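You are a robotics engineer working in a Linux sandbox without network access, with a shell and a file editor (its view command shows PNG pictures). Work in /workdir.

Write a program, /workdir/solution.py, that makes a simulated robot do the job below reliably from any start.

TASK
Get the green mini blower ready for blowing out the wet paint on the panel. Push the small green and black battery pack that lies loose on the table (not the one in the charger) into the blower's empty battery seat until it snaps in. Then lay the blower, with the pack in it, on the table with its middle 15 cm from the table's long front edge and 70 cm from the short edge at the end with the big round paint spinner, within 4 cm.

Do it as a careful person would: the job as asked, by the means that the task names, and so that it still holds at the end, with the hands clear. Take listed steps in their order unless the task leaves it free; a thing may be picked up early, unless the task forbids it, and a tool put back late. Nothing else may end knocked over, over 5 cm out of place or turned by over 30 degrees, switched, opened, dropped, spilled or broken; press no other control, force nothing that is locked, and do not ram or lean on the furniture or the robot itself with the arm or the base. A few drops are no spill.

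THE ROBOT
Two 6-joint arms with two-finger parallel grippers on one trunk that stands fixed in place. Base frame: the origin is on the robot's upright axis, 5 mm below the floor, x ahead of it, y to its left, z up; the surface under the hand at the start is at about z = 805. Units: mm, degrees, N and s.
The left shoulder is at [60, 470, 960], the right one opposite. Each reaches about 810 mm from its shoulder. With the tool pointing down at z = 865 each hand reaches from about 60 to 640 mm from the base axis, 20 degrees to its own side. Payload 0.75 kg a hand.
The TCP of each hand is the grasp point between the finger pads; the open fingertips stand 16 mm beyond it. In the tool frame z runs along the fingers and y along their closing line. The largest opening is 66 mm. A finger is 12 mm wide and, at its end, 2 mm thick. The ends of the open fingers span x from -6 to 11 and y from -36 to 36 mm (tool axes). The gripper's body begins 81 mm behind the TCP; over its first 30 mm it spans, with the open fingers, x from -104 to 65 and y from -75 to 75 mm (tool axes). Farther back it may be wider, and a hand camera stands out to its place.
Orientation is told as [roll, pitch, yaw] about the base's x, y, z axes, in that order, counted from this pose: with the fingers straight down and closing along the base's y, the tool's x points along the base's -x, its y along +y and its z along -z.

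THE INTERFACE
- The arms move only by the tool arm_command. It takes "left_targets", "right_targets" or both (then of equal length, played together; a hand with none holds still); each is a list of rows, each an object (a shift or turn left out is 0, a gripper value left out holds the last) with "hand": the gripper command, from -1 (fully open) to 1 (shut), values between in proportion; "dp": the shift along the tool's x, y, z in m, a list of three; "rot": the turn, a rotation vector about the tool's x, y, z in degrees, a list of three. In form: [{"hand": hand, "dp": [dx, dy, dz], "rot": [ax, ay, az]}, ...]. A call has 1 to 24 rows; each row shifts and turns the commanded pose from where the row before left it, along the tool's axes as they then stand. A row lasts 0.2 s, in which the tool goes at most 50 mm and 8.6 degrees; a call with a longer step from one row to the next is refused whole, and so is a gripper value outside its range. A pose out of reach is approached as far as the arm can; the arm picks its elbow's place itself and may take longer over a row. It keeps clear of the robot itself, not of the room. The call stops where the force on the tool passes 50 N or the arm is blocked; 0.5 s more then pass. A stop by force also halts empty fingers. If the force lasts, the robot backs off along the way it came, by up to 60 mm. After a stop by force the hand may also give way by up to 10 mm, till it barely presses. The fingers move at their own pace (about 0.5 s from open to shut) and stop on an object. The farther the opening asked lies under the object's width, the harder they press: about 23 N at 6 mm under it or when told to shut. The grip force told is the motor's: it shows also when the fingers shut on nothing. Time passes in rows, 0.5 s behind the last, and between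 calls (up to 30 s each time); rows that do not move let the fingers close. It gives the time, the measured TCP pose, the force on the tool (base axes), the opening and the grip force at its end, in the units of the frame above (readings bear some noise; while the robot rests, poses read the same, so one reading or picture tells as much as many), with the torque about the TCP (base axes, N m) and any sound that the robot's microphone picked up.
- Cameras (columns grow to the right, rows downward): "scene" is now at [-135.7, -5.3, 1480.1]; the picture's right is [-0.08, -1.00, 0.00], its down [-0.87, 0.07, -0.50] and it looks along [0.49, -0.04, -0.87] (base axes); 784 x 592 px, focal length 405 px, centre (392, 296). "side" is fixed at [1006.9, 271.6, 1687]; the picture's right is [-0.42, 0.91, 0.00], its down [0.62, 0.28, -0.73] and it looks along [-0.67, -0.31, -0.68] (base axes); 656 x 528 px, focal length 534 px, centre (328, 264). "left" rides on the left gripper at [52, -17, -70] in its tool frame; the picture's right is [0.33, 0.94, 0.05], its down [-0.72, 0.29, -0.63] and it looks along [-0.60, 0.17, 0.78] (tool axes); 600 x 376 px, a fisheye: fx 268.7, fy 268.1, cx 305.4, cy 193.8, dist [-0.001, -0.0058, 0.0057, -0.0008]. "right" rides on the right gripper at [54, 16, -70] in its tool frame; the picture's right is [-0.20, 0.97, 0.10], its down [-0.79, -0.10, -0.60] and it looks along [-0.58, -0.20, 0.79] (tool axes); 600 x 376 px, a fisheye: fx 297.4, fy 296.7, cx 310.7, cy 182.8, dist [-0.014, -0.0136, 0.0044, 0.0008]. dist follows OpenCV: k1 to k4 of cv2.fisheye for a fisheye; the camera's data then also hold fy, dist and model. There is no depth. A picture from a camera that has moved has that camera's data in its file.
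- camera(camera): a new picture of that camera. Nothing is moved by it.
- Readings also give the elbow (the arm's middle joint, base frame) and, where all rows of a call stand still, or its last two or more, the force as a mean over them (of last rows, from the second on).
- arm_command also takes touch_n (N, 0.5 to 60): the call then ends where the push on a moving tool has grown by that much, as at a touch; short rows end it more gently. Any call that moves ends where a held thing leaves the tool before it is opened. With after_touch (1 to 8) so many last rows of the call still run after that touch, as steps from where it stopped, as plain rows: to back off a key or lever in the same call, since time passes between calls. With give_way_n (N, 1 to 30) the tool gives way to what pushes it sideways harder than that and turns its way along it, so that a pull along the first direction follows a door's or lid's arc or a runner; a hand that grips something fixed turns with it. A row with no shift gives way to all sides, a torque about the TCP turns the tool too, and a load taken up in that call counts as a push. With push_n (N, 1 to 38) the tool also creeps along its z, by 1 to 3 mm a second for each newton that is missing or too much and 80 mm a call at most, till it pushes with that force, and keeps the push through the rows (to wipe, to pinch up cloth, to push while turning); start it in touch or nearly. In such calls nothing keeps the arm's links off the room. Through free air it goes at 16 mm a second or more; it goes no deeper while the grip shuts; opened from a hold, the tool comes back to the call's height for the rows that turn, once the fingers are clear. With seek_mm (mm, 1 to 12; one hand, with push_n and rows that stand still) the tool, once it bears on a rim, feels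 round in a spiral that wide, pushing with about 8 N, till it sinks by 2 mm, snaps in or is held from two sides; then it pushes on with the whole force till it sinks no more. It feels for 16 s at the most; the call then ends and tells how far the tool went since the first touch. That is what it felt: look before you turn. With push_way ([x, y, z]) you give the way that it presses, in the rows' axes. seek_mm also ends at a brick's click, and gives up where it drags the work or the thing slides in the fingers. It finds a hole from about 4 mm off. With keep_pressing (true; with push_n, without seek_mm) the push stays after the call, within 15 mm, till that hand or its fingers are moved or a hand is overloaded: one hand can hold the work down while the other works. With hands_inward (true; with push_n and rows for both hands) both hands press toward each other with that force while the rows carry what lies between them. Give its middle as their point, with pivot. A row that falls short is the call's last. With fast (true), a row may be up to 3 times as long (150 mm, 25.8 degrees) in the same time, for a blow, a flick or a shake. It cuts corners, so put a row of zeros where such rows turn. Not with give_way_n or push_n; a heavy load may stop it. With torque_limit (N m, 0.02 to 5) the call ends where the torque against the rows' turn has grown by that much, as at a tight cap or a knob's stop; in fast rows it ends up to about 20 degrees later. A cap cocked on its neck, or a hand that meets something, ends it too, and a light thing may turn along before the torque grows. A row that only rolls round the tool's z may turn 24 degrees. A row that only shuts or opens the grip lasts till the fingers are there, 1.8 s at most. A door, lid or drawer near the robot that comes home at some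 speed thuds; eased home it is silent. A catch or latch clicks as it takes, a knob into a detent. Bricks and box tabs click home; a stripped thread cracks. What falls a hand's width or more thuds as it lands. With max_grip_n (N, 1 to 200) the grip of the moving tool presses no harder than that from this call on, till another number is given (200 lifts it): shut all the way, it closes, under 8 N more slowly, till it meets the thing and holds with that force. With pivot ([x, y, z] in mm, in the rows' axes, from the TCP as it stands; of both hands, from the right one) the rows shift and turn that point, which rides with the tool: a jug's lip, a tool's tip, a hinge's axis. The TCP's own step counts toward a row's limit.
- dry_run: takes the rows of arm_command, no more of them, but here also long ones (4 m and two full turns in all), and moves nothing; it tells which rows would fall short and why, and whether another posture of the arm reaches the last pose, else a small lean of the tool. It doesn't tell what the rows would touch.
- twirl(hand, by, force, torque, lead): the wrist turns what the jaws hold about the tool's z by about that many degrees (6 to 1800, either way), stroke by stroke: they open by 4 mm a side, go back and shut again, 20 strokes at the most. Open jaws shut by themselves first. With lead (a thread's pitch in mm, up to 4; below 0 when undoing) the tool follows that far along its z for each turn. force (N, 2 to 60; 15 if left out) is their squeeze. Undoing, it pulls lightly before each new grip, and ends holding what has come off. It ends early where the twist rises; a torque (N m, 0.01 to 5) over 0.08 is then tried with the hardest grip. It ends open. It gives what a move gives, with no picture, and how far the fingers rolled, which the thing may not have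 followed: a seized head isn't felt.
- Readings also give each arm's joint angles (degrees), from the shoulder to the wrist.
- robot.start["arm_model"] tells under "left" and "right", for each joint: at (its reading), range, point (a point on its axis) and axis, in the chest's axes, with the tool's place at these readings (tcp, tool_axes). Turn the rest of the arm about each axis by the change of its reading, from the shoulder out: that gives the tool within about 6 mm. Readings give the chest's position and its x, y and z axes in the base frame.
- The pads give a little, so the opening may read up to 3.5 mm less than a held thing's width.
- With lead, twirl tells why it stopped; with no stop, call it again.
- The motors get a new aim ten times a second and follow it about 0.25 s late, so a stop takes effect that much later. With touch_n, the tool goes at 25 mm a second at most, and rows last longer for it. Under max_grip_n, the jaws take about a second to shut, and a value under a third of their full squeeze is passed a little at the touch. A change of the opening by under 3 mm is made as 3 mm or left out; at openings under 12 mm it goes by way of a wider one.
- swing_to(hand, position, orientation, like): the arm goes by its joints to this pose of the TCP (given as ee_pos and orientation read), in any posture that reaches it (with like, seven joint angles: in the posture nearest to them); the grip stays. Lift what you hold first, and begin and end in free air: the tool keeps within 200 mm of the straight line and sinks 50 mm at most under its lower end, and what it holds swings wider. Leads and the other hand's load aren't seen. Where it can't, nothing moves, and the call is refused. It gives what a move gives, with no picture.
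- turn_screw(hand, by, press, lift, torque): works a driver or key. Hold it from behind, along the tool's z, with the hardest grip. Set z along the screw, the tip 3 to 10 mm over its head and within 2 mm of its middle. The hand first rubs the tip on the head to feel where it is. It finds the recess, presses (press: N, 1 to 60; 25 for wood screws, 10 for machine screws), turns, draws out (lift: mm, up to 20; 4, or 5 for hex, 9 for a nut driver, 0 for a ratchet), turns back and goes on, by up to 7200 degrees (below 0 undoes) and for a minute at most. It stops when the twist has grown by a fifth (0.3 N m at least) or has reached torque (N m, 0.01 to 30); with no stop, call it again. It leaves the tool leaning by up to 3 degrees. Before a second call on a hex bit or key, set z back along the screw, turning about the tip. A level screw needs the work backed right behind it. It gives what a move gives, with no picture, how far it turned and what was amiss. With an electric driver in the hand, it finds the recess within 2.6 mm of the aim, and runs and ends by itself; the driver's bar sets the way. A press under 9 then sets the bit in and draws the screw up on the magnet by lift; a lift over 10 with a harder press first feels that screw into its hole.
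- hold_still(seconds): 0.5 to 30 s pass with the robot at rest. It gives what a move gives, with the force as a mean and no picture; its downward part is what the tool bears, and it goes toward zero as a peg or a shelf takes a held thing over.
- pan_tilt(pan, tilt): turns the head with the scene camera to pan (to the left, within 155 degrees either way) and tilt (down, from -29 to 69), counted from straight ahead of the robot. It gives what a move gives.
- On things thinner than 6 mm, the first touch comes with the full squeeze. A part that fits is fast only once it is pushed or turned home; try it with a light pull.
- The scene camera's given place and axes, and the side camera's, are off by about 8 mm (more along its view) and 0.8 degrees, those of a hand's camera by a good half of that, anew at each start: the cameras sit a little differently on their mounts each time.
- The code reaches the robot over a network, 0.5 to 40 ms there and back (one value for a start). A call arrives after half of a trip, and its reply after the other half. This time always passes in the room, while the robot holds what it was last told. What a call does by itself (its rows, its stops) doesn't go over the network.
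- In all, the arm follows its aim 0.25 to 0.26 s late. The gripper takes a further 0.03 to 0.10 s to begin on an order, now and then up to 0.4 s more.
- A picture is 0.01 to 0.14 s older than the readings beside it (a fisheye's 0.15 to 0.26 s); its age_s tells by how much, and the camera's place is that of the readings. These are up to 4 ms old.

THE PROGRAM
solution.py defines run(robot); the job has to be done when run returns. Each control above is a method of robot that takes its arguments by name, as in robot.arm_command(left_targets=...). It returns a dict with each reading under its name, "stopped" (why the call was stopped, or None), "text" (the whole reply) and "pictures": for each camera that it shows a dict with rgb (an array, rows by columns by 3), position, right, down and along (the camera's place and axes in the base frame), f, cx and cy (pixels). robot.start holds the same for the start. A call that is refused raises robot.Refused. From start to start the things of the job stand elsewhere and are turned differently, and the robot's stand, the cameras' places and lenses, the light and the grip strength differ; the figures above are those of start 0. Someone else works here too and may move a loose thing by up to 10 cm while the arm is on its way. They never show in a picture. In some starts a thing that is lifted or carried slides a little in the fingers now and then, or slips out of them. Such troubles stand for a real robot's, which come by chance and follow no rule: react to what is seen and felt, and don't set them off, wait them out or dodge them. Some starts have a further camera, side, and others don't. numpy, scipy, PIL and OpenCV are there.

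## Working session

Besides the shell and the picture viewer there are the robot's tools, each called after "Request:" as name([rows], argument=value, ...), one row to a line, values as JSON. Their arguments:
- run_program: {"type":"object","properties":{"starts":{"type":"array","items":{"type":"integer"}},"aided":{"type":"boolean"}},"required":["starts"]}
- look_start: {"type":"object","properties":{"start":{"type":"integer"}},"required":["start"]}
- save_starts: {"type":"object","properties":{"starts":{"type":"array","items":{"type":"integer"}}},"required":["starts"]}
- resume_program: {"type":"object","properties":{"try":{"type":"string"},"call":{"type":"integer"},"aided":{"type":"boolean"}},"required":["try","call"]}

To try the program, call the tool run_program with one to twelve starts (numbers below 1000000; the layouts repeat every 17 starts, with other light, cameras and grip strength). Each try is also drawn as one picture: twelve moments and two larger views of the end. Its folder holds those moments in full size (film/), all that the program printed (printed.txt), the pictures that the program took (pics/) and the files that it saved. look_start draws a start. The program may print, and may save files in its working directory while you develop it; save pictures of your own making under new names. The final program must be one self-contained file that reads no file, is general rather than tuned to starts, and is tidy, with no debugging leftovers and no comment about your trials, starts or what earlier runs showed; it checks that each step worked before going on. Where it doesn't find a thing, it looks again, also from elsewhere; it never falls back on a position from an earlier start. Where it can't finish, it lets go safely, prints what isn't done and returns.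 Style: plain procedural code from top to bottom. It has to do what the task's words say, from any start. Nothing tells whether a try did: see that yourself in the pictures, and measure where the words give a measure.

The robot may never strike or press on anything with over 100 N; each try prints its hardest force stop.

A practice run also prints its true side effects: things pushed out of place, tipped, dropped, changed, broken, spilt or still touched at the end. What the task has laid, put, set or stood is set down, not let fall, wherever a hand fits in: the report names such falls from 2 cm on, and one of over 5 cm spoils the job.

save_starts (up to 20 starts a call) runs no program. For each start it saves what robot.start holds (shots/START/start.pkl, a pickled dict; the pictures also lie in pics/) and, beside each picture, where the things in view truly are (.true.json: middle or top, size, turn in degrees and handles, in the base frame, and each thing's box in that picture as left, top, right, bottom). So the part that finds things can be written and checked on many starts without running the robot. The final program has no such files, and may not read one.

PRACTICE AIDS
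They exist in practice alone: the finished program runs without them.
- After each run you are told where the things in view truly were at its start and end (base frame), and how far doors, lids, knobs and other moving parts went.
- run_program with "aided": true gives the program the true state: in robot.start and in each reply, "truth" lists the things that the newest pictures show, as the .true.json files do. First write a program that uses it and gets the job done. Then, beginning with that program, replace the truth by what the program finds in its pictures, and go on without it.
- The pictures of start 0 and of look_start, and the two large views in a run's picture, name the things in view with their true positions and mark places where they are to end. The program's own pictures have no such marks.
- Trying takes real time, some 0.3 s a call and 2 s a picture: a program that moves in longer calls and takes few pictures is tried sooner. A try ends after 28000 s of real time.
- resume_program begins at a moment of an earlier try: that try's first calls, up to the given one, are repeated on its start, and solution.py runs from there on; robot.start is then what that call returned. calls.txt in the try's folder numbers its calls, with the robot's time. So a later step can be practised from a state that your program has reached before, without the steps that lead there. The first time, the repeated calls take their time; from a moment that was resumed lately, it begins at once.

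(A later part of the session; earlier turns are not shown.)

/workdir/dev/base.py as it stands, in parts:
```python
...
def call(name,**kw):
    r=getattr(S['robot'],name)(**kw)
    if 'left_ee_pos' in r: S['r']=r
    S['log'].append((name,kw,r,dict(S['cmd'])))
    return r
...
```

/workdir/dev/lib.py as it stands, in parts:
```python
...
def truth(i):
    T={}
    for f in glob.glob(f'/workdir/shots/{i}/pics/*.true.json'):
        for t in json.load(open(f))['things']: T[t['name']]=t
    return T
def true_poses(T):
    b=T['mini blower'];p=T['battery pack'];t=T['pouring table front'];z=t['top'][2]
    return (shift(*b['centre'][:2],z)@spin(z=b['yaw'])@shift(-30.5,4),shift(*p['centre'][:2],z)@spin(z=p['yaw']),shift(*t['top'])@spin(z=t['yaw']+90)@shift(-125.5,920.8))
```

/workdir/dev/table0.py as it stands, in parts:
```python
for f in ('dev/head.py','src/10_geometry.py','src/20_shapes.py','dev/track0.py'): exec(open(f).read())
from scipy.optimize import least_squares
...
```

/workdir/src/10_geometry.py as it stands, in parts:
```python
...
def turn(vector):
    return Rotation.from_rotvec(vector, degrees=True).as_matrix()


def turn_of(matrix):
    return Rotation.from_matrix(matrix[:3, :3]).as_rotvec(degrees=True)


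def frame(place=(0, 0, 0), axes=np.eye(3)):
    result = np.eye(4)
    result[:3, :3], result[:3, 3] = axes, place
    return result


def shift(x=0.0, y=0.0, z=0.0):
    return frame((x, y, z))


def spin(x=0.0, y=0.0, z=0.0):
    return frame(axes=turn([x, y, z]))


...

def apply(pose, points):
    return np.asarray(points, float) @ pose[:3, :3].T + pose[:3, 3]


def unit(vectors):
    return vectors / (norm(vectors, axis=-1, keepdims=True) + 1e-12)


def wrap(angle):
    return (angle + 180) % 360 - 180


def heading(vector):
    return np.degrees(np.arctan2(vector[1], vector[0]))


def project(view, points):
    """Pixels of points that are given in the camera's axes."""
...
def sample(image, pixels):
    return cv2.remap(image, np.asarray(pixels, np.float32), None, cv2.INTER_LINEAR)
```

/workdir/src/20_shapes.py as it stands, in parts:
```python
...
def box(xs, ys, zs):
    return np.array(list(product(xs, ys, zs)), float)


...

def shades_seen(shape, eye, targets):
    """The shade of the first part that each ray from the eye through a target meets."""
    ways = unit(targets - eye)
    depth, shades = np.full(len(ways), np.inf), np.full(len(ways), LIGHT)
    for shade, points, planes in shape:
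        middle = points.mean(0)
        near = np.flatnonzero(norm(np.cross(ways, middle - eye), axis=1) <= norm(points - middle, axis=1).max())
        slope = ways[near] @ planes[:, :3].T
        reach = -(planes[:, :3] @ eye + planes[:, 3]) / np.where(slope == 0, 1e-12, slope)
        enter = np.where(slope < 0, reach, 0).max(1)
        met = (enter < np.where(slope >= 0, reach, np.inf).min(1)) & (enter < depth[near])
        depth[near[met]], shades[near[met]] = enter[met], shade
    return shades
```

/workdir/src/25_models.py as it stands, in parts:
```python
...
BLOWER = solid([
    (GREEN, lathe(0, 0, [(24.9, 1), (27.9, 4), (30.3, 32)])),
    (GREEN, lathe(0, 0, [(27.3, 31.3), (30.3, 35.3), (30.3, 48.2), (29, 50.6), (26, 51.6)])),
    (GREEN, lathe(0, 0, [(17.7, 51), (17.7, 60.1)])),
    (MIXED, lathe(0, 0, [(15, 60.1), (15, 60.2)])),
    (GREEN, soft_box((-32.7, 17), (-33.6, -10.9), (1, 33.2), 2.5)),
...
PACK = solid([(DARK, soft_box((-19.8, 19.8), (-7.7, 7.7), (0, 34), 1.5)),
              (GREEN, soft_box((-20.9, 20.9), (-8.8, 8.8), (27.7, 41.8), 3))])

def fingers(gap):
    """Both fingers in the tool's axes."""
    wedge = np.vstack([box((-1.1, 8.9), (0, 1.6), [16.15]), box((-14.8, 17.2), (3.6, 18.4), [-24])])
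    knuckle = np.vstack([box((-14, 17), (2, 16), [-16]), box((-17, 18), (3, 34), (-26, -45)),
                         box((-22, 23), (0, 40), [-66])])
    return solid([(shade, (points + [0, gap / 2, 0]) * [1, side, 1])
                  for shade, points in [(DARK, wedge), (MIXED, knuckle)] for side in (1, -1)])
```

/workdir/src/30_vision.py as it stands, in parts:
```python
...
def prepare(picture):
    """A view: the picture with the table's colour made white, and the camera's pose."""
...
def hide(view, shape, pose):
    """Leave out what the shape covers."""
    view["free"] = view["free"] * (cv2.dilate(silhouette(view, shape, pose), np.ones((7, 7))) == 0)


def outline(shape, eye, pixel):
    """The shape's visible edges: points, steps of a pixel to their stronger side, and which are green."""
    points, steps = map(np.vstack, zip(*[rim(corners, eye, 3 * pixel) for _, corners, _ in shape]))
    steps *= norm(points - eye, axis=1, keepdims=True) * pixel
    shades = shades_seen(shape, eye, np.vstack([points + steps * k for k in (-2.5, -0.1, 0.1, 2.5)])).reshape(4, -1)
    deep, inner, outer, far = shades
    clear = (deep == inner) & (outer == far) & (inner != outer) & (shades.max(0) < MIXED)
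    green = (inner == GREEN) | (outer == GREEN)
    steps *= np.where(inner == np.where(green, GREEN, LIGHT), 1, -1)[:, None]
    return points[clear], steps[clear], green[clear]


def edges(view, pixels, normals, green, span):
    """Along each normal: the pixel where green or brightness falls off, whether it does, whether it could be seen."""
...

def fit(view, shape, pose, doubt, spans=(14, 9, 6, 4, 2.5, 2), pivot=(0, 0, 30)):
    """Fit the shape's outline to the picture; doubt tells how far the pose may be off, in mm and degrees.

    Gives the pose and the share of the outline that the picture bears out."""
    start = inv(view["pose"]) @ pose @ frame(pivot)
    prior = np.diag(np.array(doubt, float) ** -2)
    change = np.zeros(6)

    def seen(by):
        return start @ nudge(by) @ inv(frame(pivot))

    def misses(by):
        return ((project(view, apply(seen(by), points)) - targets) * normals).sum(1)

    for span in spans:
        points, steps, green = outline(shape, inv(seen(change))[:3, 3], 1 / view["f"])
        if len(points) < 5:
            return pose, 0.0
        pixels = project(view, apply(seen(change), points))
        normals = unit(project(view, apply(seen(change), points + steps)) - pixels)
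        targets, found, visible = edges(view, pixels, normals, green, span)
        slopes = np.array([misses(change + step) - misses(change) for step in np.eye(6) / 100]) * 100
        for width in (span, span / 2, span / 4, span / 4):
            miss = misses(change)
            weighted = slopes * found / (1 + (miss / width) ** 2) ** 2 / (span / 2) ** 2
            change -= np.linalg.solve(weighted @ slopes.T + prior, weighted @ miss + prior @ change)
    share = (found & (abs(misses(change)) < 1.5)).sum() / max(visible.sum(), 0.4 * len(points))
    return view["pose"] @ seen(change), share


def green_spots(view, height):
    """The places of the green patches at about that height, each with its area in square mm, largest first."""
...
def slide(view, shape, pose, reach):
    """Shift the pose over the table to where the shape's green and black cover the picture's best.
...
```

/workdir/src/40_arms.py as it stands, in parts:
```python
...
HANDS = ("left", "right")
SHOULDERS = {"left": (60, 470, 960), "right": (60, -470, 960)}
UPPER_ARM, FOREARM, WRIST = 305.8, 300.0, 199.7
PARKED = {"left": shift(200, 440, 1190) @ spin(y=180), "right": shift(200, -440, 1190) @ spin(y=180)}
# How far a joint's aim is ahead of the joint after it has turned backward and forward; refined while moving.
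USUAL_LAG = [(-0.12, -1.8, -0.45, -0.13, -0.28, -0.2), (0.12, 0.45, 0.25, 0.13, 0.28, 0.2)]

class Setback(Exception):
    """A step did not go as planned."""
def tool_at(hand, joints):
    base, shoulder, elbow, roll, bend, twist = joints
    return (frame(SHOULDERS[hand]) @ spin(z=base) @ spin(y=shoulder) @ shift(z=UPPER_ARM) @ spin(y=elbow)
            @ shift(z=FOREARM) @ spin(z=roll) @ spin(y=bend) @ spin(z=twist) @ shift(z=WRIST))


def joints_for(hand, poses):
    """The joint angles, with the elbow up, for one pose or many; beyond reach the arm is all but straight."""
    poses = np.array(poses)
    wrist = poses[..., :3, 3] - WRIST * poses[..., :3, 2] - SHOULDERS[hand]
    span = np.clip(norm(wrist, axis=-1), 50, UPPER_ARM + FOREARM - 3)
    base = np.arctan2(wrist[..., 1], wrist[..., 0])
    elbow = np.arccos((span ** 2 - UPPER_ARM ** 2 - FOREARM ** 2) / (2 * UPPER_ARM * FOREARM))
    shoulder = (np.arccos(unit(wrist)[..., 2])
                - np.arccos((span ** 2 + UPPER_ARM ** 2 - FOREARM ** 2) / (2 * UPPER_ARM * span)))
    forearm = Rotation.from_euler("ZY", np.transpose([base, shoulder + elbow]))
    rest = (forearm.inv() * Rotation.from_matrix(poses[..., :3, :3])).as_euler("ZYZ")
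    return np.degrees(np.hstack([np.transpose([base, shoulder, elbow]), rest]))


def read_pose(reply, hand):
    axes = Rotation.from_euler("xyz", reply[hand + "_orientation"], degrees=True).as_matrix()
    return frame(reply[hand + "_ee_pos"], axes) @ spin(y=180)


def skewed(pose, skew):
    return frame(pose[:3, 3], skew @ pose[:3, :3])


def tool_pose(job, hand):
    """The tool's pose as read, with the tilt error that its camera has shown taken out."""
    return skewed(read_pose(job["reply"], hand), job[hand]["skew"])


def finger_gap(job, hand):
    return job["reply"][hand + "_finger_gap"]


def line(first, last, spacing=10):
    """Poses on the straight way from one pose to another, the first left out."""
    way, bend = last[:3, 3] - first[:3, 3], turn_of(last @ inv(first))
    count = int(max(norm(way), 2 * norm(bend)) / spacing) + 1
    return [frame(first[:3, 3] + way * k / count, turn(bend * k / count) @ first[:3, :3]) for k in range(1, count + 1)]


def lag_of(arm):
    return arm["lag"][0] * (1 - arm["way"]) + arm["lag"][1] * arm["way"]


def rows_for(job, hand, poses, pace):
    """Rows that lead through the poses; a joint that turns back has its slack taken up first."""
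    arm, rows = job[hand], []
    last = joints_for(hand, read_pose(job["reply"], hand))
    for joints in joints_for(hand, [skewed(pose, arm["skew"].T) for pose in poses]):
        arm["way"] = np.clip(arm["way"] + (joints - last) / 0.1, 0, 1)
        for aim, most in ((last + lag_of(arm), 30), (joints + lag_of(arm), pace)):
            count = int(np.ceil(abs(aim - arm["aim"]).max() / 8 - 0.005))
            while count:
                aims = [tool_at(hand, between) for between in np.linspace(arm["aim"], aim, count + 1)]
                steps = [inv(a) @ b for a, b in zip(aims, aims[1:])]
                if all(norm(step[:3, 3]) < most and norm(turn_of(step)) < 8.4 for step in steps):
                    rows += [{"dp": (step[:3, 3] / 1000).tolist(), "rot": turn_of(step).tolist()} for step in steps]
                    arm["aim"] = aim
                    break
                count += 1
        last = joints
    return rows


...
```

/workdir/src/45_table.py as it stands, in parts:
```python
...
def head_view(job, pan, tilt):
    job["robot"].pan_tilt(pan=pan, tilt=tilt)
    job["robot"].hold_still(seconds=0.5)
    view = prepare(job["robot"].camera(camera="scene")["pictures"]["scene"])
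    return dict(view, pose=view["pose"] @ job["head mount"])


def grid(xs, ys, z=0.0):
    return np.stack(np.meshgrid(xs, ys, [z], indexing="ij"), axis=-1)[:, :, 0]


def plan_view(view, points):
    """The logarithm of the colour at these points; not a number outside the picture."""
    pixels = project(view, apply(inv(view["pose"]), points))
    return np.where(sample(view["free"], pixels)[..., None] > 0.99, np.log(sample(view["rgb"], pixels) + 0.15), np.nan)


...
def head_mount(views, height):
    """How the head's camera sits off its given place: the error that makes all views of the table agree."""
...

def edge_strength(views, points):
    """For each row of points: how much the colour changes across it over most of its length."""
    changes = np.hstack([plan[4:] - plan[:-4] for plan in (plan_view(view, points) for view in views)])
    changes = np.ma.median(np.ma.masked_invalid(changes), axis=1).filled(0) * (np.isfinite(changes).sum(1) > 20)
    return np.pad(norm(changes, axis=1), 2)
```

```bash
cd /workdir && python3 - <<'EOF'
import re
s=open('src/40_arms.py').read()
a=s.index('def joints_for');b=s.index('def read_pose')
s=s[:a]+'''def joints_for(hand, poses, reach=UPPER_ARM + FOREARM - 1):
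    """The joint angles, with the elbow up, for one pose or many; the wrist stays within that reach."""
    poses = np.array(poses)
    wrist = poses[..., :3, 3] - WRIST * poses[..., :3, 2] - SHOULDERS[hand]
    span = np.clip(norm(wrist, axis=-1), 50, reach)
    base = np.arctan2(wrist[..., 1], wrist[..., 0])
    elbow = np.arccos((span ** 2 - UPPER_ARM ** 2 - FOREARM ** 2) / (2 * UPPER_ARM * FOREARM))
    shoulder = (np.arccos(unit(wrist)[..., 2])
                - np.arccos((span ** 2 + UPPER_ARM ** 2 - FOREARM ** 2) / (2 * UPPER_ARM * span)))
    forearm = Rotation.from_euler("ZY", np.transpose([base, shoulder + elbow]))
    rest = (forearm.inv() * Rotation.from_matrix(poses[..., :3, :3])).as_euler("ZYZ")
    return np.degrees(np.hstack([np.transpose([base, shoulder, elbow]), rest]))


'''+s[b:s.index('def rows_for')]+'''def call(job, control, **arguments):
    """Use one of the robot's controls, and keep its readings and what it heard."""
    reply = getattr(job["robot"], control)(**arguments)
    if "left_ee_pos" in reply:
        job["reply"] = reply
    heard = str(reply.get("heard", ""))
    if "snap" in heard or "pop" in heard:
        job["snapped"] = heard.rfind("snap") > heard.rfind("pop")
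    return reply


def play(job, hand, rows):
    for first in range(0, len(rows), 24):
        stopped = call(job, "arm_command", **{hand + "_targets": rows[first:first + 24]})["stopped"]
        if stopped:
            job[hand]["aim"] = joints_for(hand, read_pose(job["reply"], hand))
            raise Setback(stopped)


def rows_to(job, hand, aim, pace):
    """Rows that bring the joints' aim to these angles, by pace mm a row at most."""
    start, job[hand]["aim"] = job[hand]["aim"], aim
    for count in range(1 + int(abs(aim - start).max() / 8), 400):
        poses = [tool_at(hand, joints) for joints in np.linspace(start, aim, count + 1)]
        steps = [inv(a) @ b for a, b in zip(poses, poses[1:])]
        if all(norm(step[:3, 3]) < pace and norm(turn_of(step)) < 8.4 for step in steps):
            break
    return [{"dp": (step[:3, 3] / 1000).tolist(), "rot": turn_of(step).tolist()} for step in steps]


def rows_through(job, hand, poses, pace):
    """Rows that lead through the poses; a joint that turns back has its slack taken up first."""
    arm, rows = job[hand], []
    last = joints_for(hand, read_pose(job["reply"], hand))
    for joints in joints_for(hand, [skewed(pose, arm["skew"].T) for pose in poses], REACH + 8):
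        before = lag_of(arm)
        arm["way"] = np.clip(arm["way"] + (joints - last) / 0.1, 0, 1)
        if abs(lag_of(arm) - before).max() > 0.6:
            rows += rows_to(job, hand, arm["aim"] + lag_of(arm) - before, 30)
        rows += rows_to(job, hand, joints + lag_of(arm), pace)
        last = joints
    return rows


def follow(job, hand, poses, pace):
    """Move through the poses in free air, and learn from where the arm comes to rest."""
    arm = job[hand]
    length = norm(poses[-1][:3, 3] - tool_pose(job, hand)[:3, 3])
    play(job, hand, rows_through(job, hand, poses, pace) + [{}, {}])
    surprise = arm["aim"] - joints_for(hand, read_pose(job["reply"], hand)) - lag_of(arm)
    arm["lag"] += 0.7 * wrap(surprise).clip(-1, 1) * np.maximum([1 - arm["way"], arm["way"]], min(length / 300, 1))


def move(job, hand, pose, pace=12):
    follow(job, hand, line(tool_pose(job, hand), pose, 0.85 * pace), pace)


def sink(job, hand, pose, firmness):
    """Go down toward the pose step by step, till the tool is held back by that many mm; tells whether it was."""
    for step in line(tool_pose(job, hand), pose, 2.5):
        play(job, hand, rows_through(job, hand, [step], 5))
        if tool_pose(job, hand)[2, 3] - step[2, 3] > firmness:
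            return True
    return False


def bear_down(job, hand, force):
    """Press harder by that many newtons, loading shoulder and elbow so that the tool does not slide."""
    _, shoulder, elbow = np.radians(job[hand]["aim"][:3])
    lever = FOREARM * np.sin(shoulder + elbow)
    levers = np.array([0, lever + UPPER_ARM * np.sin(shoulder), lever, 0, 0, 0])
    play(job, hand, rows_to(job, hand, job[hand]["aim"] + force * levers / STIFFNESS, 3))


def ease(job, hand):
    """Stop pressing, without moving."""
    play(job, hand, rows_through(job, hand, [tool_pose(job, hand)], 8))


def set_fingers(job, hand, gap):
    play(job, hand, [{"hand": 1 - gap / 33}, {}, {}])


def raised(job, pose):
    return shift(z=max(job["height"] + 150 - pose[2, 3], 0)) @ pose


def travel(job, hand, pose):
    """Go up, over and down to the pose, with the other hand parked."""
    for other in HANDS:
        if other != hand:
            park(job, other)
    move(job, hand, raised(job, tool_pose(job, hand)), 20)
    follow(job, hand, [raised(job, pose)] + line(raised(job, pose), pose, 15), 35)


def park(job, hand):
    if norm(tool_pose(job, hand)[:3, 3] - PARKED[hand][:3, 3]) > 60:
        here = tool_pose(job, hand)
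        follow(job, hand, line(here, shift(z=40) @ raised(job, here), 17) + [PARKED[hand]], 35)


'''
s=s.replace('''UPPER_ARM, FOREARM, WRIST = 305.8, 300.0, 199.7
''','''UPPER_ARM, FOREARM, WRIST = 305.8, 300.0, 199.7
REACH = 574  # from shoulder to wrist; a straighter arm reads its own friction as a large force
STIFFNESS = 5800  # of shoulder and elbow, in N mm a degree
''')
open('src/40_arms.py','w').write(s)

s=open('src/45_table.py').read()
s=s.replace('''    job["robot"].pan_tilt(pan=pan, tilt=tilt)
    job["robot"].hold_still(seconds=0.5)
    view = prepare(job["robot"].camera(camera="scene")["pictures"]["scene"])
''','''    call(job, "pan_tilt", pan=pan, tilt=tilt)
    call(job, "hold_still", seconds=0.5)
    view = prepare(call(job, "camera", camera="scene")["pictures"]["scene"])
''')
s=s[:s.index('def edge_strength')]+'''def brightening(views, points):
    """For each row of points: how much brighter it gets across that row, over most of its length."""
    plan = np.hstack([plan_view(view, points).mean(2) for view in views])
    steps = np.ma.masked_invalid(np.minimum(plan[5:-3], plan[8:]) - np.maximum(plan[3:-5], plan[1:-7]))
    return np.pad(np.ma.median(steps, axis=1).filled(0) * (steps.count(1) > 20), 4)


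def table_corner(views, height):
    """The front corner at the spinner's end: x runs back along the short edge, the long edge along -y."""
    depths, lengths = np.arange(100, 600, 3.0), np.arange(1300, 500, -3.0)
    poses = [shift(z=height) @ spin(z=angle) for angle in np.arange(-15, 15.1, 0.3)]
    steps = np.array([brightening(views, apply(pose, grid(depths, np.arange(-500, 700, 20.0)))) for pose in poses])
    best = steps.max(1).argmax()
    front = steps[best] * (abs(depths - depths[steps[best].argmax()]) < 35)
    # The table's darker side face shows in front of the top, so the innermost step is the edge.
    edge = poses[best] @ shift(x=depths[front >= 0.5 * front.max()].max(initial=0) - 1.5)
    side = brightening(views, apply(edge, grid(np.arange(20, 400, 8.0), lengths)).swapaxes(0, 1))
    if min(front.max(), side.max()) < 0.08:
        raise Setback("the table's edges are not clear to see")
    return edge @ shift(y=lengths[side.argmax()])


def find_table(job):
    """Look round with the head, a little differently at each try, and find the table's edges."""
    job["head mount"] = np.eye(4)
    aside = 6 * (len(job["setbacks"]) % 3)
    views = [head_view(job, pan + aside, tilt) for pan, tilt in [(58, 36), (30, 60), (5, 38), (-20, 58)]]
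    job["head mount"] = head_mount(views, job["height"])
    job["head views"] = [dict(view, pose=view["pose"] @ job["head mount"]) for view in views]
    job["table"] = table_corner(job["head views"], job["height"])


'''
open('src/45_table.py','w').write(s)

s=open('src/20_shapes.py').read()
s=s.replace('''def shades_seen(''','''def placed(shape, pose):
    return [(shade, apply(pose, points), planes @ inv(pose)) for shade, points, planes in shape]


def clearance(shape, points):
    """About how near the nearest of the points comes to the shape."""
    return min((points.reshape(-1, 3) @ planes[:, :3].T + planes[:, 3]).max(1).min() for _, _, planes in shape)


def shades_seen(''')
open('src/20_shapes.py','w').write(s)

s=open('src/30_vision.py').read()
s=s.replace('def outline(shape, eye, pixel):','def outline(shape, eye, pixel, beside=()):')
s=s.replace('''    shades = shades_seen(shape, eye, np.vstack([points + steps * k for k in (-2.5, -0.1, 0.1, 2.5)])).reshape(4, -1)
    deep, inner, outer, far = shades
''','''    probes = np.vstack([points + steps * k for k in (-2.5, -0.1, 0.1, 2.5)])
    deep, inner, outer, far = shades = shades_seen([*shape, *beside], eye, probes).reshape(4, -1)
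''')
s=s.replace('pivot=(0, 0, 30)):','pivot=(0, 0, 30), beside=()):')
s=s.replace('''    Gives the pose and the share of the outline that the picture bears out."""''','''    Beside lists parts of other things, where they are. Gives the pose and the share of the outline that fits."""''')
s=s.replace('''        points, steps, green = outline(shape, inv(seen(change))[:3, 3], 1 / view["f"])
''','''        around = placed(beside, inv(view["pose"] @ seen(change)))
        points, steps, green = outline(shape, inv(seen(change))[:3, 3], 1 / view["f"], around)
''')
open('src/30_vision.py','w').write(s)

s=open('src/10_geometry.py').read()
s=s.replace('''def apply(pose, points):
    return np.asarray(points, float) @ pose[:3, :3].T + pose[:3, 3]
''','''def apply(pose, points):
    return np.asarray(points, float) @ pose[:3, :3].T + pose[:3, 3]


def sweep(poses, points):
    return np.vstack([apply(pose, points) for pose in poses])
''')
open('src/10_geometry.py','w').write(s)

s=open('src/25_models.py').read()
s=s.replace('''

def fingers(gap):''','''
SHAPES = {"blower": BLOWER, "pack": PACK}
SEAT = shift(-7.8, -43, 8)  # the seated pack, in the blower's axes
SEAT_DEPTH = 25.2
BLOWER_MIDDLE = shift(30.5, -4)
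GOAL = shift(150, -700)  # from the table's corner
PACK_ON_FACE, PACK_ON_END = shift(0, 21, 8.8) @ spin(x=90), shift(-21, 0, 20.9) @ spin(y=90)
RESTS = {"blower": [np.eye(4)], "pack": [np.eye(4), PACK_ON_FACE, PACK_ON_END, shift(z=41.8) @ spin(x=180)]}


def fingers(gap):''')
open('src/25_models.py','w').write(s)
EOF
cat > src/50_look.py <<'EOF'
# ---------------------------------------------------------------- finding the blower and the pack

def look(job, hand):
    view = prepare(call(job, "camera", camera=hand)["pictures"][hand])
    view["pose"] = tool_pose(job, hand) @ job[hand]["mount"]
    hide(view, fingers(finger_gap(job, hand)), tool_pose(job, hand))
    return view


def find_camera(job, hand):
    """Find where the hand's camera truly sits on the tool, from how it sees the fingers."""
    for twist in (30, -60, 30):
        view = prepare(call(job, "camera", camera=hand)["pictures"][hand])
        tool = read_pose(job["reply"], hand)
        eye = apply(inv(tool), view["pose"][:3, 3])
        fits = [fit(view, fingers(finger_gap(job, hand)), tool @ frame(offset), (8, 8, 8, 0.25, 0.25, 0.25),
                    (30, 24, 16, 10, 6, 4, 2.5, 2), eye) for offset in box((0, -7, 7), (0, -7, 7), [0])]
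        pose, share = best_of(fits)
        if share > 0.75:
            job[hand]["mount"] = inv(pose) @ view["pose"]
            return
        follow(job, hand, [shift(420, SHOULDERS[hand][1] * 0.55, job["height"] + 240) @ spin(z=twist) @ spin(y=180)], 30)
    raise Setback(f"the {hand} camera does not show the fingers clearly")


def best_of(fits):
    return max(fits, key=lambda found: found[1], default=(None, 0.0))


def in_work_area(job, place):
    """Whether a place is on the front part of the table; the charger and the paints stand behind that."""
    depth, along, _ = apply(inv(job["table"]), place)
    return -20 < depth < 360 and -1550 < along < -350


def search(job, view, name, doubt):
    """Look for the thing at the green patches of the view, lying and turned in every way."""
    least = 1200 if name == "blower" else 60
    spots = [place for place, area in green_spots(view, job["height"] + 35) if area > least and in_work_area(job, place)]
    tries = [slide(view, SHAPES[name], shift(x, y, job["height"]) @ spin(z=angle) @ rest, 35)
             for (x, y, _), rest, angle in product(spots[:3], RESTS[name], np.arange(0, 360, 14.4))]
    fits = []
    for pose, match in sorted(tries, key=lambda found: -found[1])[:6]:
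        pose, share = fit(view, SHAPES[name], slide(view, SHAPES[name], pose, 10)[0], doubt)
        fits.append((pose, np.sqrt(share * slide(view, SHAPES[name], pose, 6)[1])))
    return best_of(fits)


def search_with_head(job, name):
    """Find the thing roughly, with the arms out of the way; tells whether it was seen."""
    for hand in HANDS:
        park(job, hand)
    for pan, tilt in [(-5, 52), (-40, 50), (30, 50)]:
        view = head_view(job, pan, tilt)
        if name == "pack":
            hide(view, BLOWER, slide(view, BLOWER, job["blower"], 30)[0])
        pose, score = search(job, view, name, (10, 10, 0.1, 0.1, 0.1, 8))
        if score > (0.5 if name == "blower" else 0.3):
            job[name] = pose
            return True
    return False


def level(job, hand, view, pose):
    """Blame the tilt seen in a thing that rests on the table on the hand's readings; gives its pose anew."""
    up = max(np.vstack([pose[:3, :3].T, -pose[:3, :3].T]), key=lambda axis: axis[2])
    skew = turn(np.degrees(np.cross(up, [0, 0, 1]))) @ job[hand]["skew"]
    if norm(turn_of(skew)) > 10:
        job[hand]["skew"] = np.eye(3)
        raise Setback("a thing does not rest level")
    before, job[hand]["skew"] = tool_pose(job, hand), skew
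    change = tool_pose(job, hand) @ inv(before)
    view["pose"] = change @ view["pose"]
    return change @ pose


def neighbour(job, name):
    """The parts of the other thing, where it is known to be."""
    if name == "pack":
        return placed(BLOWER, job["blower"])
    return placed(PACK, job["blower"] @ job["in seat"]) if job["in seat"] is not None else []


def track(job, hand, view, name):
    """Find a thing again that should be about where it was last seen."""
    shape, beside = SHAPES[name], neighbour(job, name)
    pose, share = fit(view, shape, job[name], (5, 5, 5, 1.2, 1.2, 3), beside=beside)
    if share < 0.8:
        starts = [slide(view, shape, shift(z=rise) @ job[name], 25)[0] for rise in (0, -8, 8)]
        pose, share = best_of([(pose, share)] + [fit(view, shape, start, (8, 8, 8, 2, 2, 6), beside=beside) for start in starts])
    if share < 0.5:
        raise Setback(f"the {name} is no longer where it was")
    job[name] = level(job, hand, view, pose)


def go_and_look(job, place, side, hands=HANDS):
    """Bring a hand's camera over the place, best on the side with that heading; gives the hand."""
    choices = [(strain(hand, [pose]) + abs(wrap(angle + 180 - side)) / 60, hand, pose)
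               for hand, angle, lean in product(hands, range(0, 360, 15), (0, 15, -15, 30, 40))
               for pose in [grip_at((*place[:2], job["height"] + 40), angle, lean) @ shift(20, 0, -90)]]
    cost, hand, pose = min(choices, key=lambda choice: choice[0])
    if cost == np.inf:
        raise Setback("a thing lies out of reach")
    travel(job, hand, pose)
    return hand


def inspect_blower(job, hands=HANDS):
    """Look at the blower from near by, and at whether a pack stands in its seat."""
    hand = go_and_look(job, apply(job["blower"], (0, -15, 0)), heading(-job["blower"][:3, 1]), hands)
    view = look(job, hand)
    pose, score = search(job, view, "blower", (10, 10, 12, 3, 3, 8))
    if score < 0.55:
        raise Setback("the blower is no longer where it was")
    job["blower"] = level(job, hand, view, pose)
    track(job, hand, view, "blower")
    job["height"] = job["blower"][2, 3]
    check_seat(job, view)


def check_seat(job, view):
    """Note how the pack stands in the seat, in the blower's axes, if it does."""
    pose, share = best_of([fit(view, PACK, job["blower"] @ SEAT @ shift(z=rise), (0.7, 1.5, 5, 2, 1, 1), (6, 4, 2.5, 2),
                               beside=neighbour(job, "pack")) for rise in (0, 6, 12, 18)])
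    job["in seat"] = inv(job["blower"]) @ pose if share > 0.45 else None


def inspect_pack(job):
    """Find the loose pack from near by; if the head does not see it, look all round the blower."""
    if search_with_head(job, "pack"):
        away = heading(job["pack"][:3, 3] - job["blower"][:3, 3])
        stations = [(job["pack"][:3, 3], away + angle) for angle in (0, 70, -70)]
    else:
        stations = [(job["blower"][:3, 3] + turn([0, 0, angle]) @ [50, 0, 0], angle) for angle in (0, -90, 90, 180)]
    for place, side in stations:
        hand = go_and_look(job, place, side)
        view = look(job, hand)
        pose, score = search(job, view, "blower", (10, 10, 8, 2, 2, 8))
        if score > 0.6:
            job["blower"] = level(job, hand, view, pose)
        hide(view, BLOWER, job["blower"])
        pose, score = search(job, view, "pack", (10, 10, 6, 2, 2, 8))
        if score > 0.55:
            job["pack"] = level(job, hand, view, pose)
            if job["pack"][2, 2] < 0.9 or find_plus_sign(job, view):
                return
    raise Setback("the loose pack is not to be seen")


def find_plus_sign(job, view):
    """Turn the standing pack's pose so that x points to the white plus sign; tells whether that was clear."""
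    marks = []
    for end in (1, -1):
        points = apply(job["pack"], grid(end * np.arange(11, 17.6, 0.5), np.arange(-4.5, 4.6, 0.5), 41.8))
        pixels = project(view, apply(inv(view["pose"]), points))
        colour = sample(view["rgb"], pixels)
        paleness = colour[..., 2] / (colour[..., 1] + 0.02)
        marks.append((np.percentile(paleness, 92) - np.percentile(paleness, 30)) * (sample(view["free"], pixels).mean() > 0.8))
    if marks[1] > marks[0]:
        job["pack"] = job["pack"] @ spin(z=180)
    return max(marks) > 2 * min(marks) + 0.05


EOF
cat > src/48_plan.py <<'EOF'
# ---------------------------------------------------------------- planning

def grip_at(tips, angle, lean=0):
    """The tool's pose with its fingertips there, turned about z and then leant about the closing line."""
    return frame(tips) @ spin(z=angle) @ spin(y=lean + 180) @ shift(-3.9, 0, -16.15)


# The blower is taken by the ring round its grille, well away from the switch; the pack by its ends or faces.
GRIPS = {
    "blower": [dict(pose=grip_at((0, 0, 52.3 + 5 * np.sin(np.radians(abs(lean)))), angle + half, lean),
                    width=35, opening=45, cost=abs(angle - 35) / 25 + abs(lean) / 20)
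               for angle, half, lean in product((35, 50, 20, 5, -10, -22), (0, 180), range(-40, 41, 10))],
    "pack": [dict(pose=grip_at((0, 0, 21), angle, lean) @ shift(z=3), width=width, opening=width + 18,
                  cost=(width < 30) + (lean != 0))
             for (angle, width), lean in product([(90, 40), (-90, 40), (0, 16), (180, 16)], np.arange(0, 360, 22.5))],
}
SEATING_GRIPS = [grip for grip in GRIPS["pack"] if grip["cost"] == 0]
LIFTS = {"blower": 13, "pack": 16}
PACK_POINTS = box((-21, 0, 21), (-9, 9), (0, 21, 42))
BODY_POINTS = np.vstack([box((-30, 30), (-75, 0, 75), [-81]), box((-104, -70, 65), (-30, 30), [-90])])


def tool_points(gap):
    finger = np.vstack([box((-1, 9), [2], [16]), box((-6, 12), [8], [2]), box((-11, 15), [14], [-12]),
                        box((-15, 17), (15, 32), (-28, -50))]) + [0, gap / 2, 0]
    return np.vstack([finger, finger * [1, -1, 1], BODY_POINTS])


def strain(hand, poses):
    """How awkward it is for the arm to go through these poses; infinite where it cannot."""
    poses = np.array(poses)
    _, shoulder, _, roll, bend, twist = joints_for(hand, poses).T
    span = norm(poses[:, :3, 3] - WRIST * poses[:, :3, 2] - SHOULDERS[hand], axis=1)
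    if (poses[:, 2, 2].max() > -0.68 or span.max() > REACH or span.min() < 230 or shoulder.max() > 77
            or bend.min() < 15 or bend.max() > 118 or abs(roll).max() > 120 or abs(twist).max() > 165
            or abs(np.diff(twist)).max(initial=0) > 90):
        return np.inf
    return max(span.max() - 540, 0) / 30 + max(abs(twist).max() - 145, 0) / 20 + 2 * max(-poses[:, 2, 0].min(), 0)


def crowding(job, points):
    """How far points stick out of the table's free front strip, toward the paints behind it and the bottles left."""
    depth, along, height = apply(inv(job["table"]), points).T
    return max(np.minimum(depth - 260, 130 - height).max(), np.minimum(along - GOAL[1, 3] - 95, 210 - height).max(), 0)


def route_to(name, first, last):
    """Poses of a thing that is lifted a little, carried straight and lowered."""
    lift, centre = shift(z=LIFTS[name]), shift(z=21)
    carried = [pose @ inv(centre) for pose in line(lift @ first @ centre, lift @ last @ centre, 25)]
    return np.array([first, lift @ first, *carried, last])


def keeps_clear(name, route, grip, other):
    """Whether the carried thing and the gripper stay off the other thing, which is at that pose."""
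    tools = route @ grip["pose"]
    ends = [pose @ shift(z=-back) for pose in tools[[0, -1]] for back in (0, 30, 60)]
    points = np.vstack([sweep(tools, tool_points(grip["width"])), sweep(ends, tool_points(grip["opening"]))])
    if clearance(PACK if name == "blower" else BLOWER, apply(inv(other), points)) < 8:
        return False
    packs = inv(route) @ other if name == "blower" else inv(other) @ route
    at_first = clearance(BLOWER, apply(packs[0], PACK_POINTS))
    return clearance(BLOWER, sweep(packs[2:], PACK_POINTS)) > min(at_first, 18)


def best_plan(job, name, goals, grips, other):
    """The easiest way to bring a thing to one of the goals, given as (cost, pose), or None if there is none."""
    first = job[name]
    takes = [(hand, grip) for hand, grip in product(HANDS, grips)
             if strain(hand, [first @ grip["pose"], first @ grip["pose"] @ shift(z=-50)]) < np.inf]
    plans = []
    for cost, goal in goals if takes else []:
        route = route_to(name, first, goal)
        cost += norm(goal[:3, 3] - first[:3, 3]) / 150 + norm(turn_of(goal @ inv(first))) / 120
        if name == "blower":
            cost += crowding(job, sweep(route, [(117, 20, 35)])) / 8
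        for hand, grip in takes:
            tools = [*(route @ grip["pose"]), goal @ grip["pose"] @ shift(z=-40)]
            effort = strain(hand, tools)
            if effort < np.inf:
                effort += cost + grip["cost"] + crowding(job, sweep(tools, BODY_POINTS)) / 8
                plans.append(dict(cost=effort, name=name, hand=hand, grip=grip, route=route))
    for plan in sorted(plans, key=lambda plan: plan["cost"])[:600]:
        if other is None or keeps_clear(name, plan["route"], plan["grip"], other):
            return plan
    return None


def plan_seating(job, blower):
    """A way to bring the standing pack in front of the seat's open side, from where it can be put in."""
    seat = blower @ SEAT
    porch = seat @ shift(0, -40, -SEAT[2, 3])
    if job["pack"][2, 2] < 0.9 or not 55 < apply(inv(job["table"]), porch[:3, 3])[0] < 250:
        return None
    plans = [best_plan(job, "pack", [(0, porch)], [grip], blower) for grip in SEATING_GRIPS]
    for plan in filter(None, plans):
        plan["cost"] += 2 * strain(plan["hand"], np.array([porch, seat @ shift(z=40), seat]) @ plan["grip"]["pose"])
    return min([plan for plan in plans if plan and plan["cost"] < np.inf], key=lambda plan: plan["cost"], default=None)


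def spots(job, depths, spacing, turning=30):
    """Level poses all over the free strip of the table."""
    top = shift(z=job["height"] - job["table"][2, 3]) @ job["table"]
    return [top @ shift(depth, along) @ spin(z=angle)
            for depth, along, angle in product(depths, np.arange(-1330, -740, spacing), range(0, 360, turning))]


def plan_rearranging(job):
    """A move of the blower or the pack after which the pack is easier to put in."""
    blower, pack = job["blower"], job["pack"]
    handy = [(plan["cost"], spot) for spot in spots(job, (105, 145), 65) for plan in [plan_seating(job, spot)] if plan]
    plan = best_plan(job, "blower", handy, GRIPS["blower"], pack)
    for rest in [np.eye(4)] if pack[2, 2] > 0.9 else [np.eye(4), PACK_ON_FACE, PACK_ON_FACE @ spin(z=180), PACK_ON_END, PACK_ON_END @ spin(z=180)]:
        goals = [(pack_spot_cost(job, spot @ rest), spot @ rest) for spot in spots(job, (100, 160), 65)]
        plan = plan or best_plan(job, "pack", [goal for goal in goals if goal[0] < pack_spot_cost(job, pack) - 0.5], GRIPS["pack"], blower)
    apart = [(0, spot) for spot in spots(job, (105, 145), 65) if norm(apply(spot, BLOWER_MIDDLE[:3, 3]) - pack[:3, 3]) > 200
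             and norm(spot[:3, 3] - blower[:3, 3]) > 50]
    return plan or best_plan(job, "blower", apart, GRIPS["blower"], pack)


def pack_spot_cost(job, pose):
    """How unhandy the pack is at that pose: lying, far from the right arm, or near the blower."""
    to_arm = (SHOULDERS["right"] - pose[:3, 3]) * [1, 1, 0]
    lying = 0 if pose[2, 2] > 0.9 else 20 - 10 * pose[2, 2] - 5 * pose[:3, 2] @ unit(to_arm)
    room = norm(pose[:3, 3] - apply(job["blower"], BLOWER_MIDDLE[:3, 3]))
    return lying + max(norm(to_arm) - 440, 0) / 25 + max(150 - room, 0) / 20


def plan_laying(job):
    goal = shift(z=job["blower"][2, 3] - job["table"][2, 3]) @ job["table"] @ GOAL
    goals = [(0, goal @ spin(z=angle) @ inv(BLOWER_MIDDLE)) for angle in range(0, 360, 15)]
    nearer = [(norm(spot[:3, 3] - goal[:3, 3]) / 40, spot) for spot in spots(job, (80, 115, 150), 50)
              if norm(spot[:3, 3] - job["blower"][:3, 3]) > 30]
    return best_plan(job, "blower", goals, GRIPS["blower"], None) or best_plan(job, "blower", nearer, GRIPS["blower"], None)


EOF
cat > dev/t4.py <<'EOF'
exec(open('dev/lib.py').read())
def sim(B,P,F,verbose=True):
    job=dict(blower=B,pack=P,table=F,height=F[2,3]);out=[];t0=time.time();tm=0
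    def desc(p):
        T=p['route'][0]@p['grip']['pose'];g=inv(F)@p['route'][-1]
        return f"{p['name'][0]}{p['hand'][0]} lean{np.degrees(np.arcsin(T[2,0])):.0f} ax{heading(p['grip']['pose'][:3,1])%180:.0f} d{norm(p['route'][0][:3,3]-p['route'][-1][:3,3]):.0f} ->({g[0,3]:.0f},{g[1,3]:.0f},{heading(g[:3,0]):.0f}) c{p['cost']:.1f}"
    for k in range(6):
        t=time.time();p=plan_seating(job,job['blower'])
        if p: out.append('SEAT '+desc(p));break
        p=plan_rearranging(job);tm=max(tm,time.time()-t)
        if not p: out.append('STUCK');return out,tm
        out.append(desc(p));job[p['name']]=p['route'][-1]
    else: out.append('LOOP');return out,tm
    for k in range(4):
        t=time.time();p=plan_laying(job);tm=max(tm,time.time()-t)
        if not p: out.append('STUCK2');return out,tm
        out.append(desc(p));job['blower']=p['route'][-1]
        if norm((job['blower']@BLOWER_MIDDLE-F@GOAL)[:2,3])<5: break
    else: out.append('LOOP2')
    return out,tm
if __name__=='__main__':
  for i in range(17):
    o,t=sim(*true_poses(truth(i)));print(i,'%.1f'%t,' | '.join(o))
EOF
python3 dev/t4.py
```

```text
0 1.1 br lean-0 ax125 d41 ->(105,-1005,30) c2.0 | SEAT pr lean-0 ax0 d21 ->(140,-1081,30) c0.9 | br lean40 ax125 d287 ->(126,-719,45) c4.7
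1 0.7 bl lean-40 ax95 d126 ->(105,-940,-30) c8.3 | SEAT pr lean-0 ax0 d124 ->(57,-1008,-30) c2.2 | bl lean40 ax95 d244 ->(120,-696,0) c5.7
2 1.6 bl lean-0 ax125 d15 ->(105,-810,-30) c3.9 | SEAT pr lean-0 ax0 d250 ->(57,-878,-30) c2.9 | bl lean-0 ax125 d123 ->(122,-688,-15) c0.9
3 0.7 bl lean-40 ax110 d73 ->(105,-940,30) c10.4 | SEAT pr lean-0 ax0 d90 ->(140,-1016,30) c3.8 | bl lean-20 ax125 d222 ->(126,-719,45) c4.2
4 1.7 br lean-0 ax125 d115 ->(105,-1005,30) c2.9 | SEAT pr lean-0 ax0 d34 ->(140,-1081,30) c1.5 | br lean30 ax125 d287 ->(126,-719,45) c4.0
5 0.8 br lean-10 ax125 d45 ->(105,-940,-30) c4.6 | SEAT pr lean-0 ax0 d131 ->(57,-1008,-30) c1.5 | bl lean20 ax125 d260 ->(126,-681,-30) c3.4
6 1.0 br lean-0 ax125 d38 ->(145,-940,30) c3.5 | SEAT pr lean-0 ax0 d94 ->(180,-1016,30) c2.1 | br lean40 ax125 d222 ->(126,-719,45) c3.6
7 1.4 br lean-0 ax125 d70 ->(105,-940,30) c3.2 | SEAT pr lean-0 ax0 d95 ->(140,-1016,30) c2.0 | br lean40 ax140 d229 ->(122,-712,30) c4.2
8 1.2 bl lean10 ax125 d71 ->(105,-875,30) c4.0 | SEAT pr lean-0 ax0 d155 ->(140,-951,30) c2.1 | bl lean-10 ax125 d164 ->(122,-712,30) c2.8
9 1.3 br lean-0 ax125 d22 ->(145,-940,30) c3.3 | SEAT pr lean-0 ax0 d82 ->(180,-1016,30) c1.9 | br lean40 ax125 d222 ->(126,-719,45) c4.6
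10 3.0 pr lean-0 ax0 d183 ->(100,-1265,-30) c2.1 | br lean40 ax125 d144 ->(105,-1070,30) c4.3 | SEAT pr lean-0 ax0 d126 ->(140,-1146,30) c1.3 | br lean40 ax125 d147 ->(150,-930,30) c8.7 | br lean40 ax125 d61 ->(115,-880,30) c7.9 | bl lean40 ax68 d168 ->(122,-712,30) c5.9
11 0.8 bl lean-20 ax140 d70 ->(105,-940,0) c7.1 | SEAT pr lean-0 ax0 d79 ->(97,-1023,0) c2.9 | bl lean-0 ax125 d244 ->(120,-696,0) c2.3
12 1.2 br lean-0 ax125 d67 ->(145,-1005,-30) c1.9 | SEAT pr lean-0 ax0 d50 ->(97,-1073,-30) c0.7 | bl lean40 ax80 d302 ->(120,-704,15) c6.5
13 1.0 br lean-0 ax125 d48 ->(105,-1005,0) c1.8 | SEAT pr lean-0 ax0 d40 ->(97,-1088,0) c0.6 | bl lean40 ax68 d301 ->(120,-704,15) c7.1
14 0.8 bl lean30 ax125 d92 ->(145,-875,-60) c4.0 | SEAT pr lean-0 ax0 d218 ->(69,-910,-60) c1.5 | bl lean30 ax125 d195 ->(126,-681,-30) c3.1
15 0.8 br lean20 ax125 d135 ->(105,-1005,30) c3.9 | SEAT pr lean-0 ax0 d26 ->(140,-1081,30) c0.9 | br lean40 ax125 d287 ->(126,-719,45) c4.5
16 0.9 bl lean-0 ax125 d105 ->(105,-940,-30) c4.6 | SEAT pr lean-0 ax0 d131 ->(57,-1008,-30) c2.5 | bl lean10 ax125 d260 ->(126,-681,-30) c2.2
```

```bash
cd /workdir && cat > dev/t5.py <<'EOF'
exec(open('dev/lib.py').read())
def dense(gap):
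    P=[]
    for z in np.arange(16.15,-24,-1):
        t=(16.15-z)/40.15
        P.append(box(np.linspace(-1.1-13.7*t,8.9+8.3*t,9),np.linspace(3.6*t,1.6+16.8*t,3),[z]))
    P=np.vstack(P)+[0,gap/2,0];return np.vstack([P,P*[1,-1,1]])
rest=BLOWER[8:10]+BLOWER[11:20];sw=BLOWER[10:11]
print('ang',list(range(-40,41,10)))
for a in (58,50,42,35,28,20,12,5,-3,-10,-16,-22,-28):
    print(a,' '.join('%4.1f/%4.1f'%(min(clearance(rest,apply(g,dense(w))) for w in(35,43)),clearance(sw,apply(g,dense(43)))) for lean in range(-40,41,10) for g in [grip_at((0,0,52.3+5*np.sin(np.radians(abs(lean)))),a,lean)]))
EOF
python3 dev/t5.py
```

```text
ang [-40, -30, -20, -10, 0, 10, 20, 30, 40]
58 -0.8/19.2  0.0/18.8  0.9/18.5  1.4/16.2  1.8/12.7  2.4/10.0  2.7/ 7.9  3.8/ 5.3  2.5/ 3.0
50  0.7/16.3  2.0/15.8  3.1/15.5  3.6/13.1  4.2/ 9.9  4.9/ 7.4  4.7/ 5.4  3.0/ 3.2  0.7/ 1.0
42  2.6/13.3  4.2/12.8  5.4/12.4  6.1/10.1  5.6/ 7.2  4.5/ 5.1  3.2/ 3.3  1.3/ 1.7 -0.7/-0.1
35  4.4/10.6  6.2/10.1  6.2/ 9.8  5.5/ 7.4  4.3/ 5.2  2.9/ 3.5  1.3/ 2.0 -0.5/ 0.3 -2.0/-1.2
28  5.4/ 8.0  4.9/ 7.5  4.4/ 7.1  3.2/ 4.9  1.8/ 2.7  0.5/ 1.3 -0.8/ 0.9 -2.1/ 0.3 -3.2/-0.7
20  2.5/ 5.7  2.0/ 5.0  1.3/ 3.6  0.2/ 2.9 -1.4/ 2.5 -2.0/ 2.4 -2.3/ 2.3 -2.8/ 1.9 -3.3/ 1.2
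12  1.5/ 4.3  1.0/ 3.9  0.4/ 3.5 -0.4/ 3.1 -0.9/ 2.8 -0.9/ 3.1 -1.1/ 3.1 -1.5/ 3.4 -2.2/ 3.8
5  1.0/ 3.6  0.6/ 3.5  0.2/ 3.5 -0.3/ 3.1 -0.7/ 2.6 -0.4/ 3.0 -0.1/ 3.5  0.2/ 4.0 -0.2/ 4.7
-3 -0.2/ 2.8 -0.3/ 3.0 -0.5/ 2.7 -0.6/ 2.6 -0.8/ 2.6 -0.2/ 2.9  0.3/ 4.1  0.9/ 5.2  1.0/ 6.2
-10 -1.4/ 2.1 -1.2/ 1.8 -1.4/ 1.7 -1.3/ 1.9 -1.3/ 2.6 -0.3/ 4.0  0.6/ 5.3  0.9/ 6.7  0.9/ 8.1
-16 -2.4/ 0.8 -2.5/ 1.0 -2.2/ 1.1 -1.5/ 2.2 -0.8/ 3.6  0.5/ 5.1  0.8/ 6.8  0.8/ 8.4  0.8/ 9.7
-22 -3.0/-0.5 -2.4/ 0.6 -1.5/ 1.9 -0.6/ 3.1  0.1/ 4.6  0.8/ 6.6  0.8/ 8.4  0.8/10.5 -0.4/11.2
-28 -2.7/ 0.1 -1.6/ 1.4 -0.6/ 2.8  0.4/ 4.4  0.8/ 5.9  1.1/ 8.1  0.7/10.4 -0.4/12.5 -1.4/12.9
```

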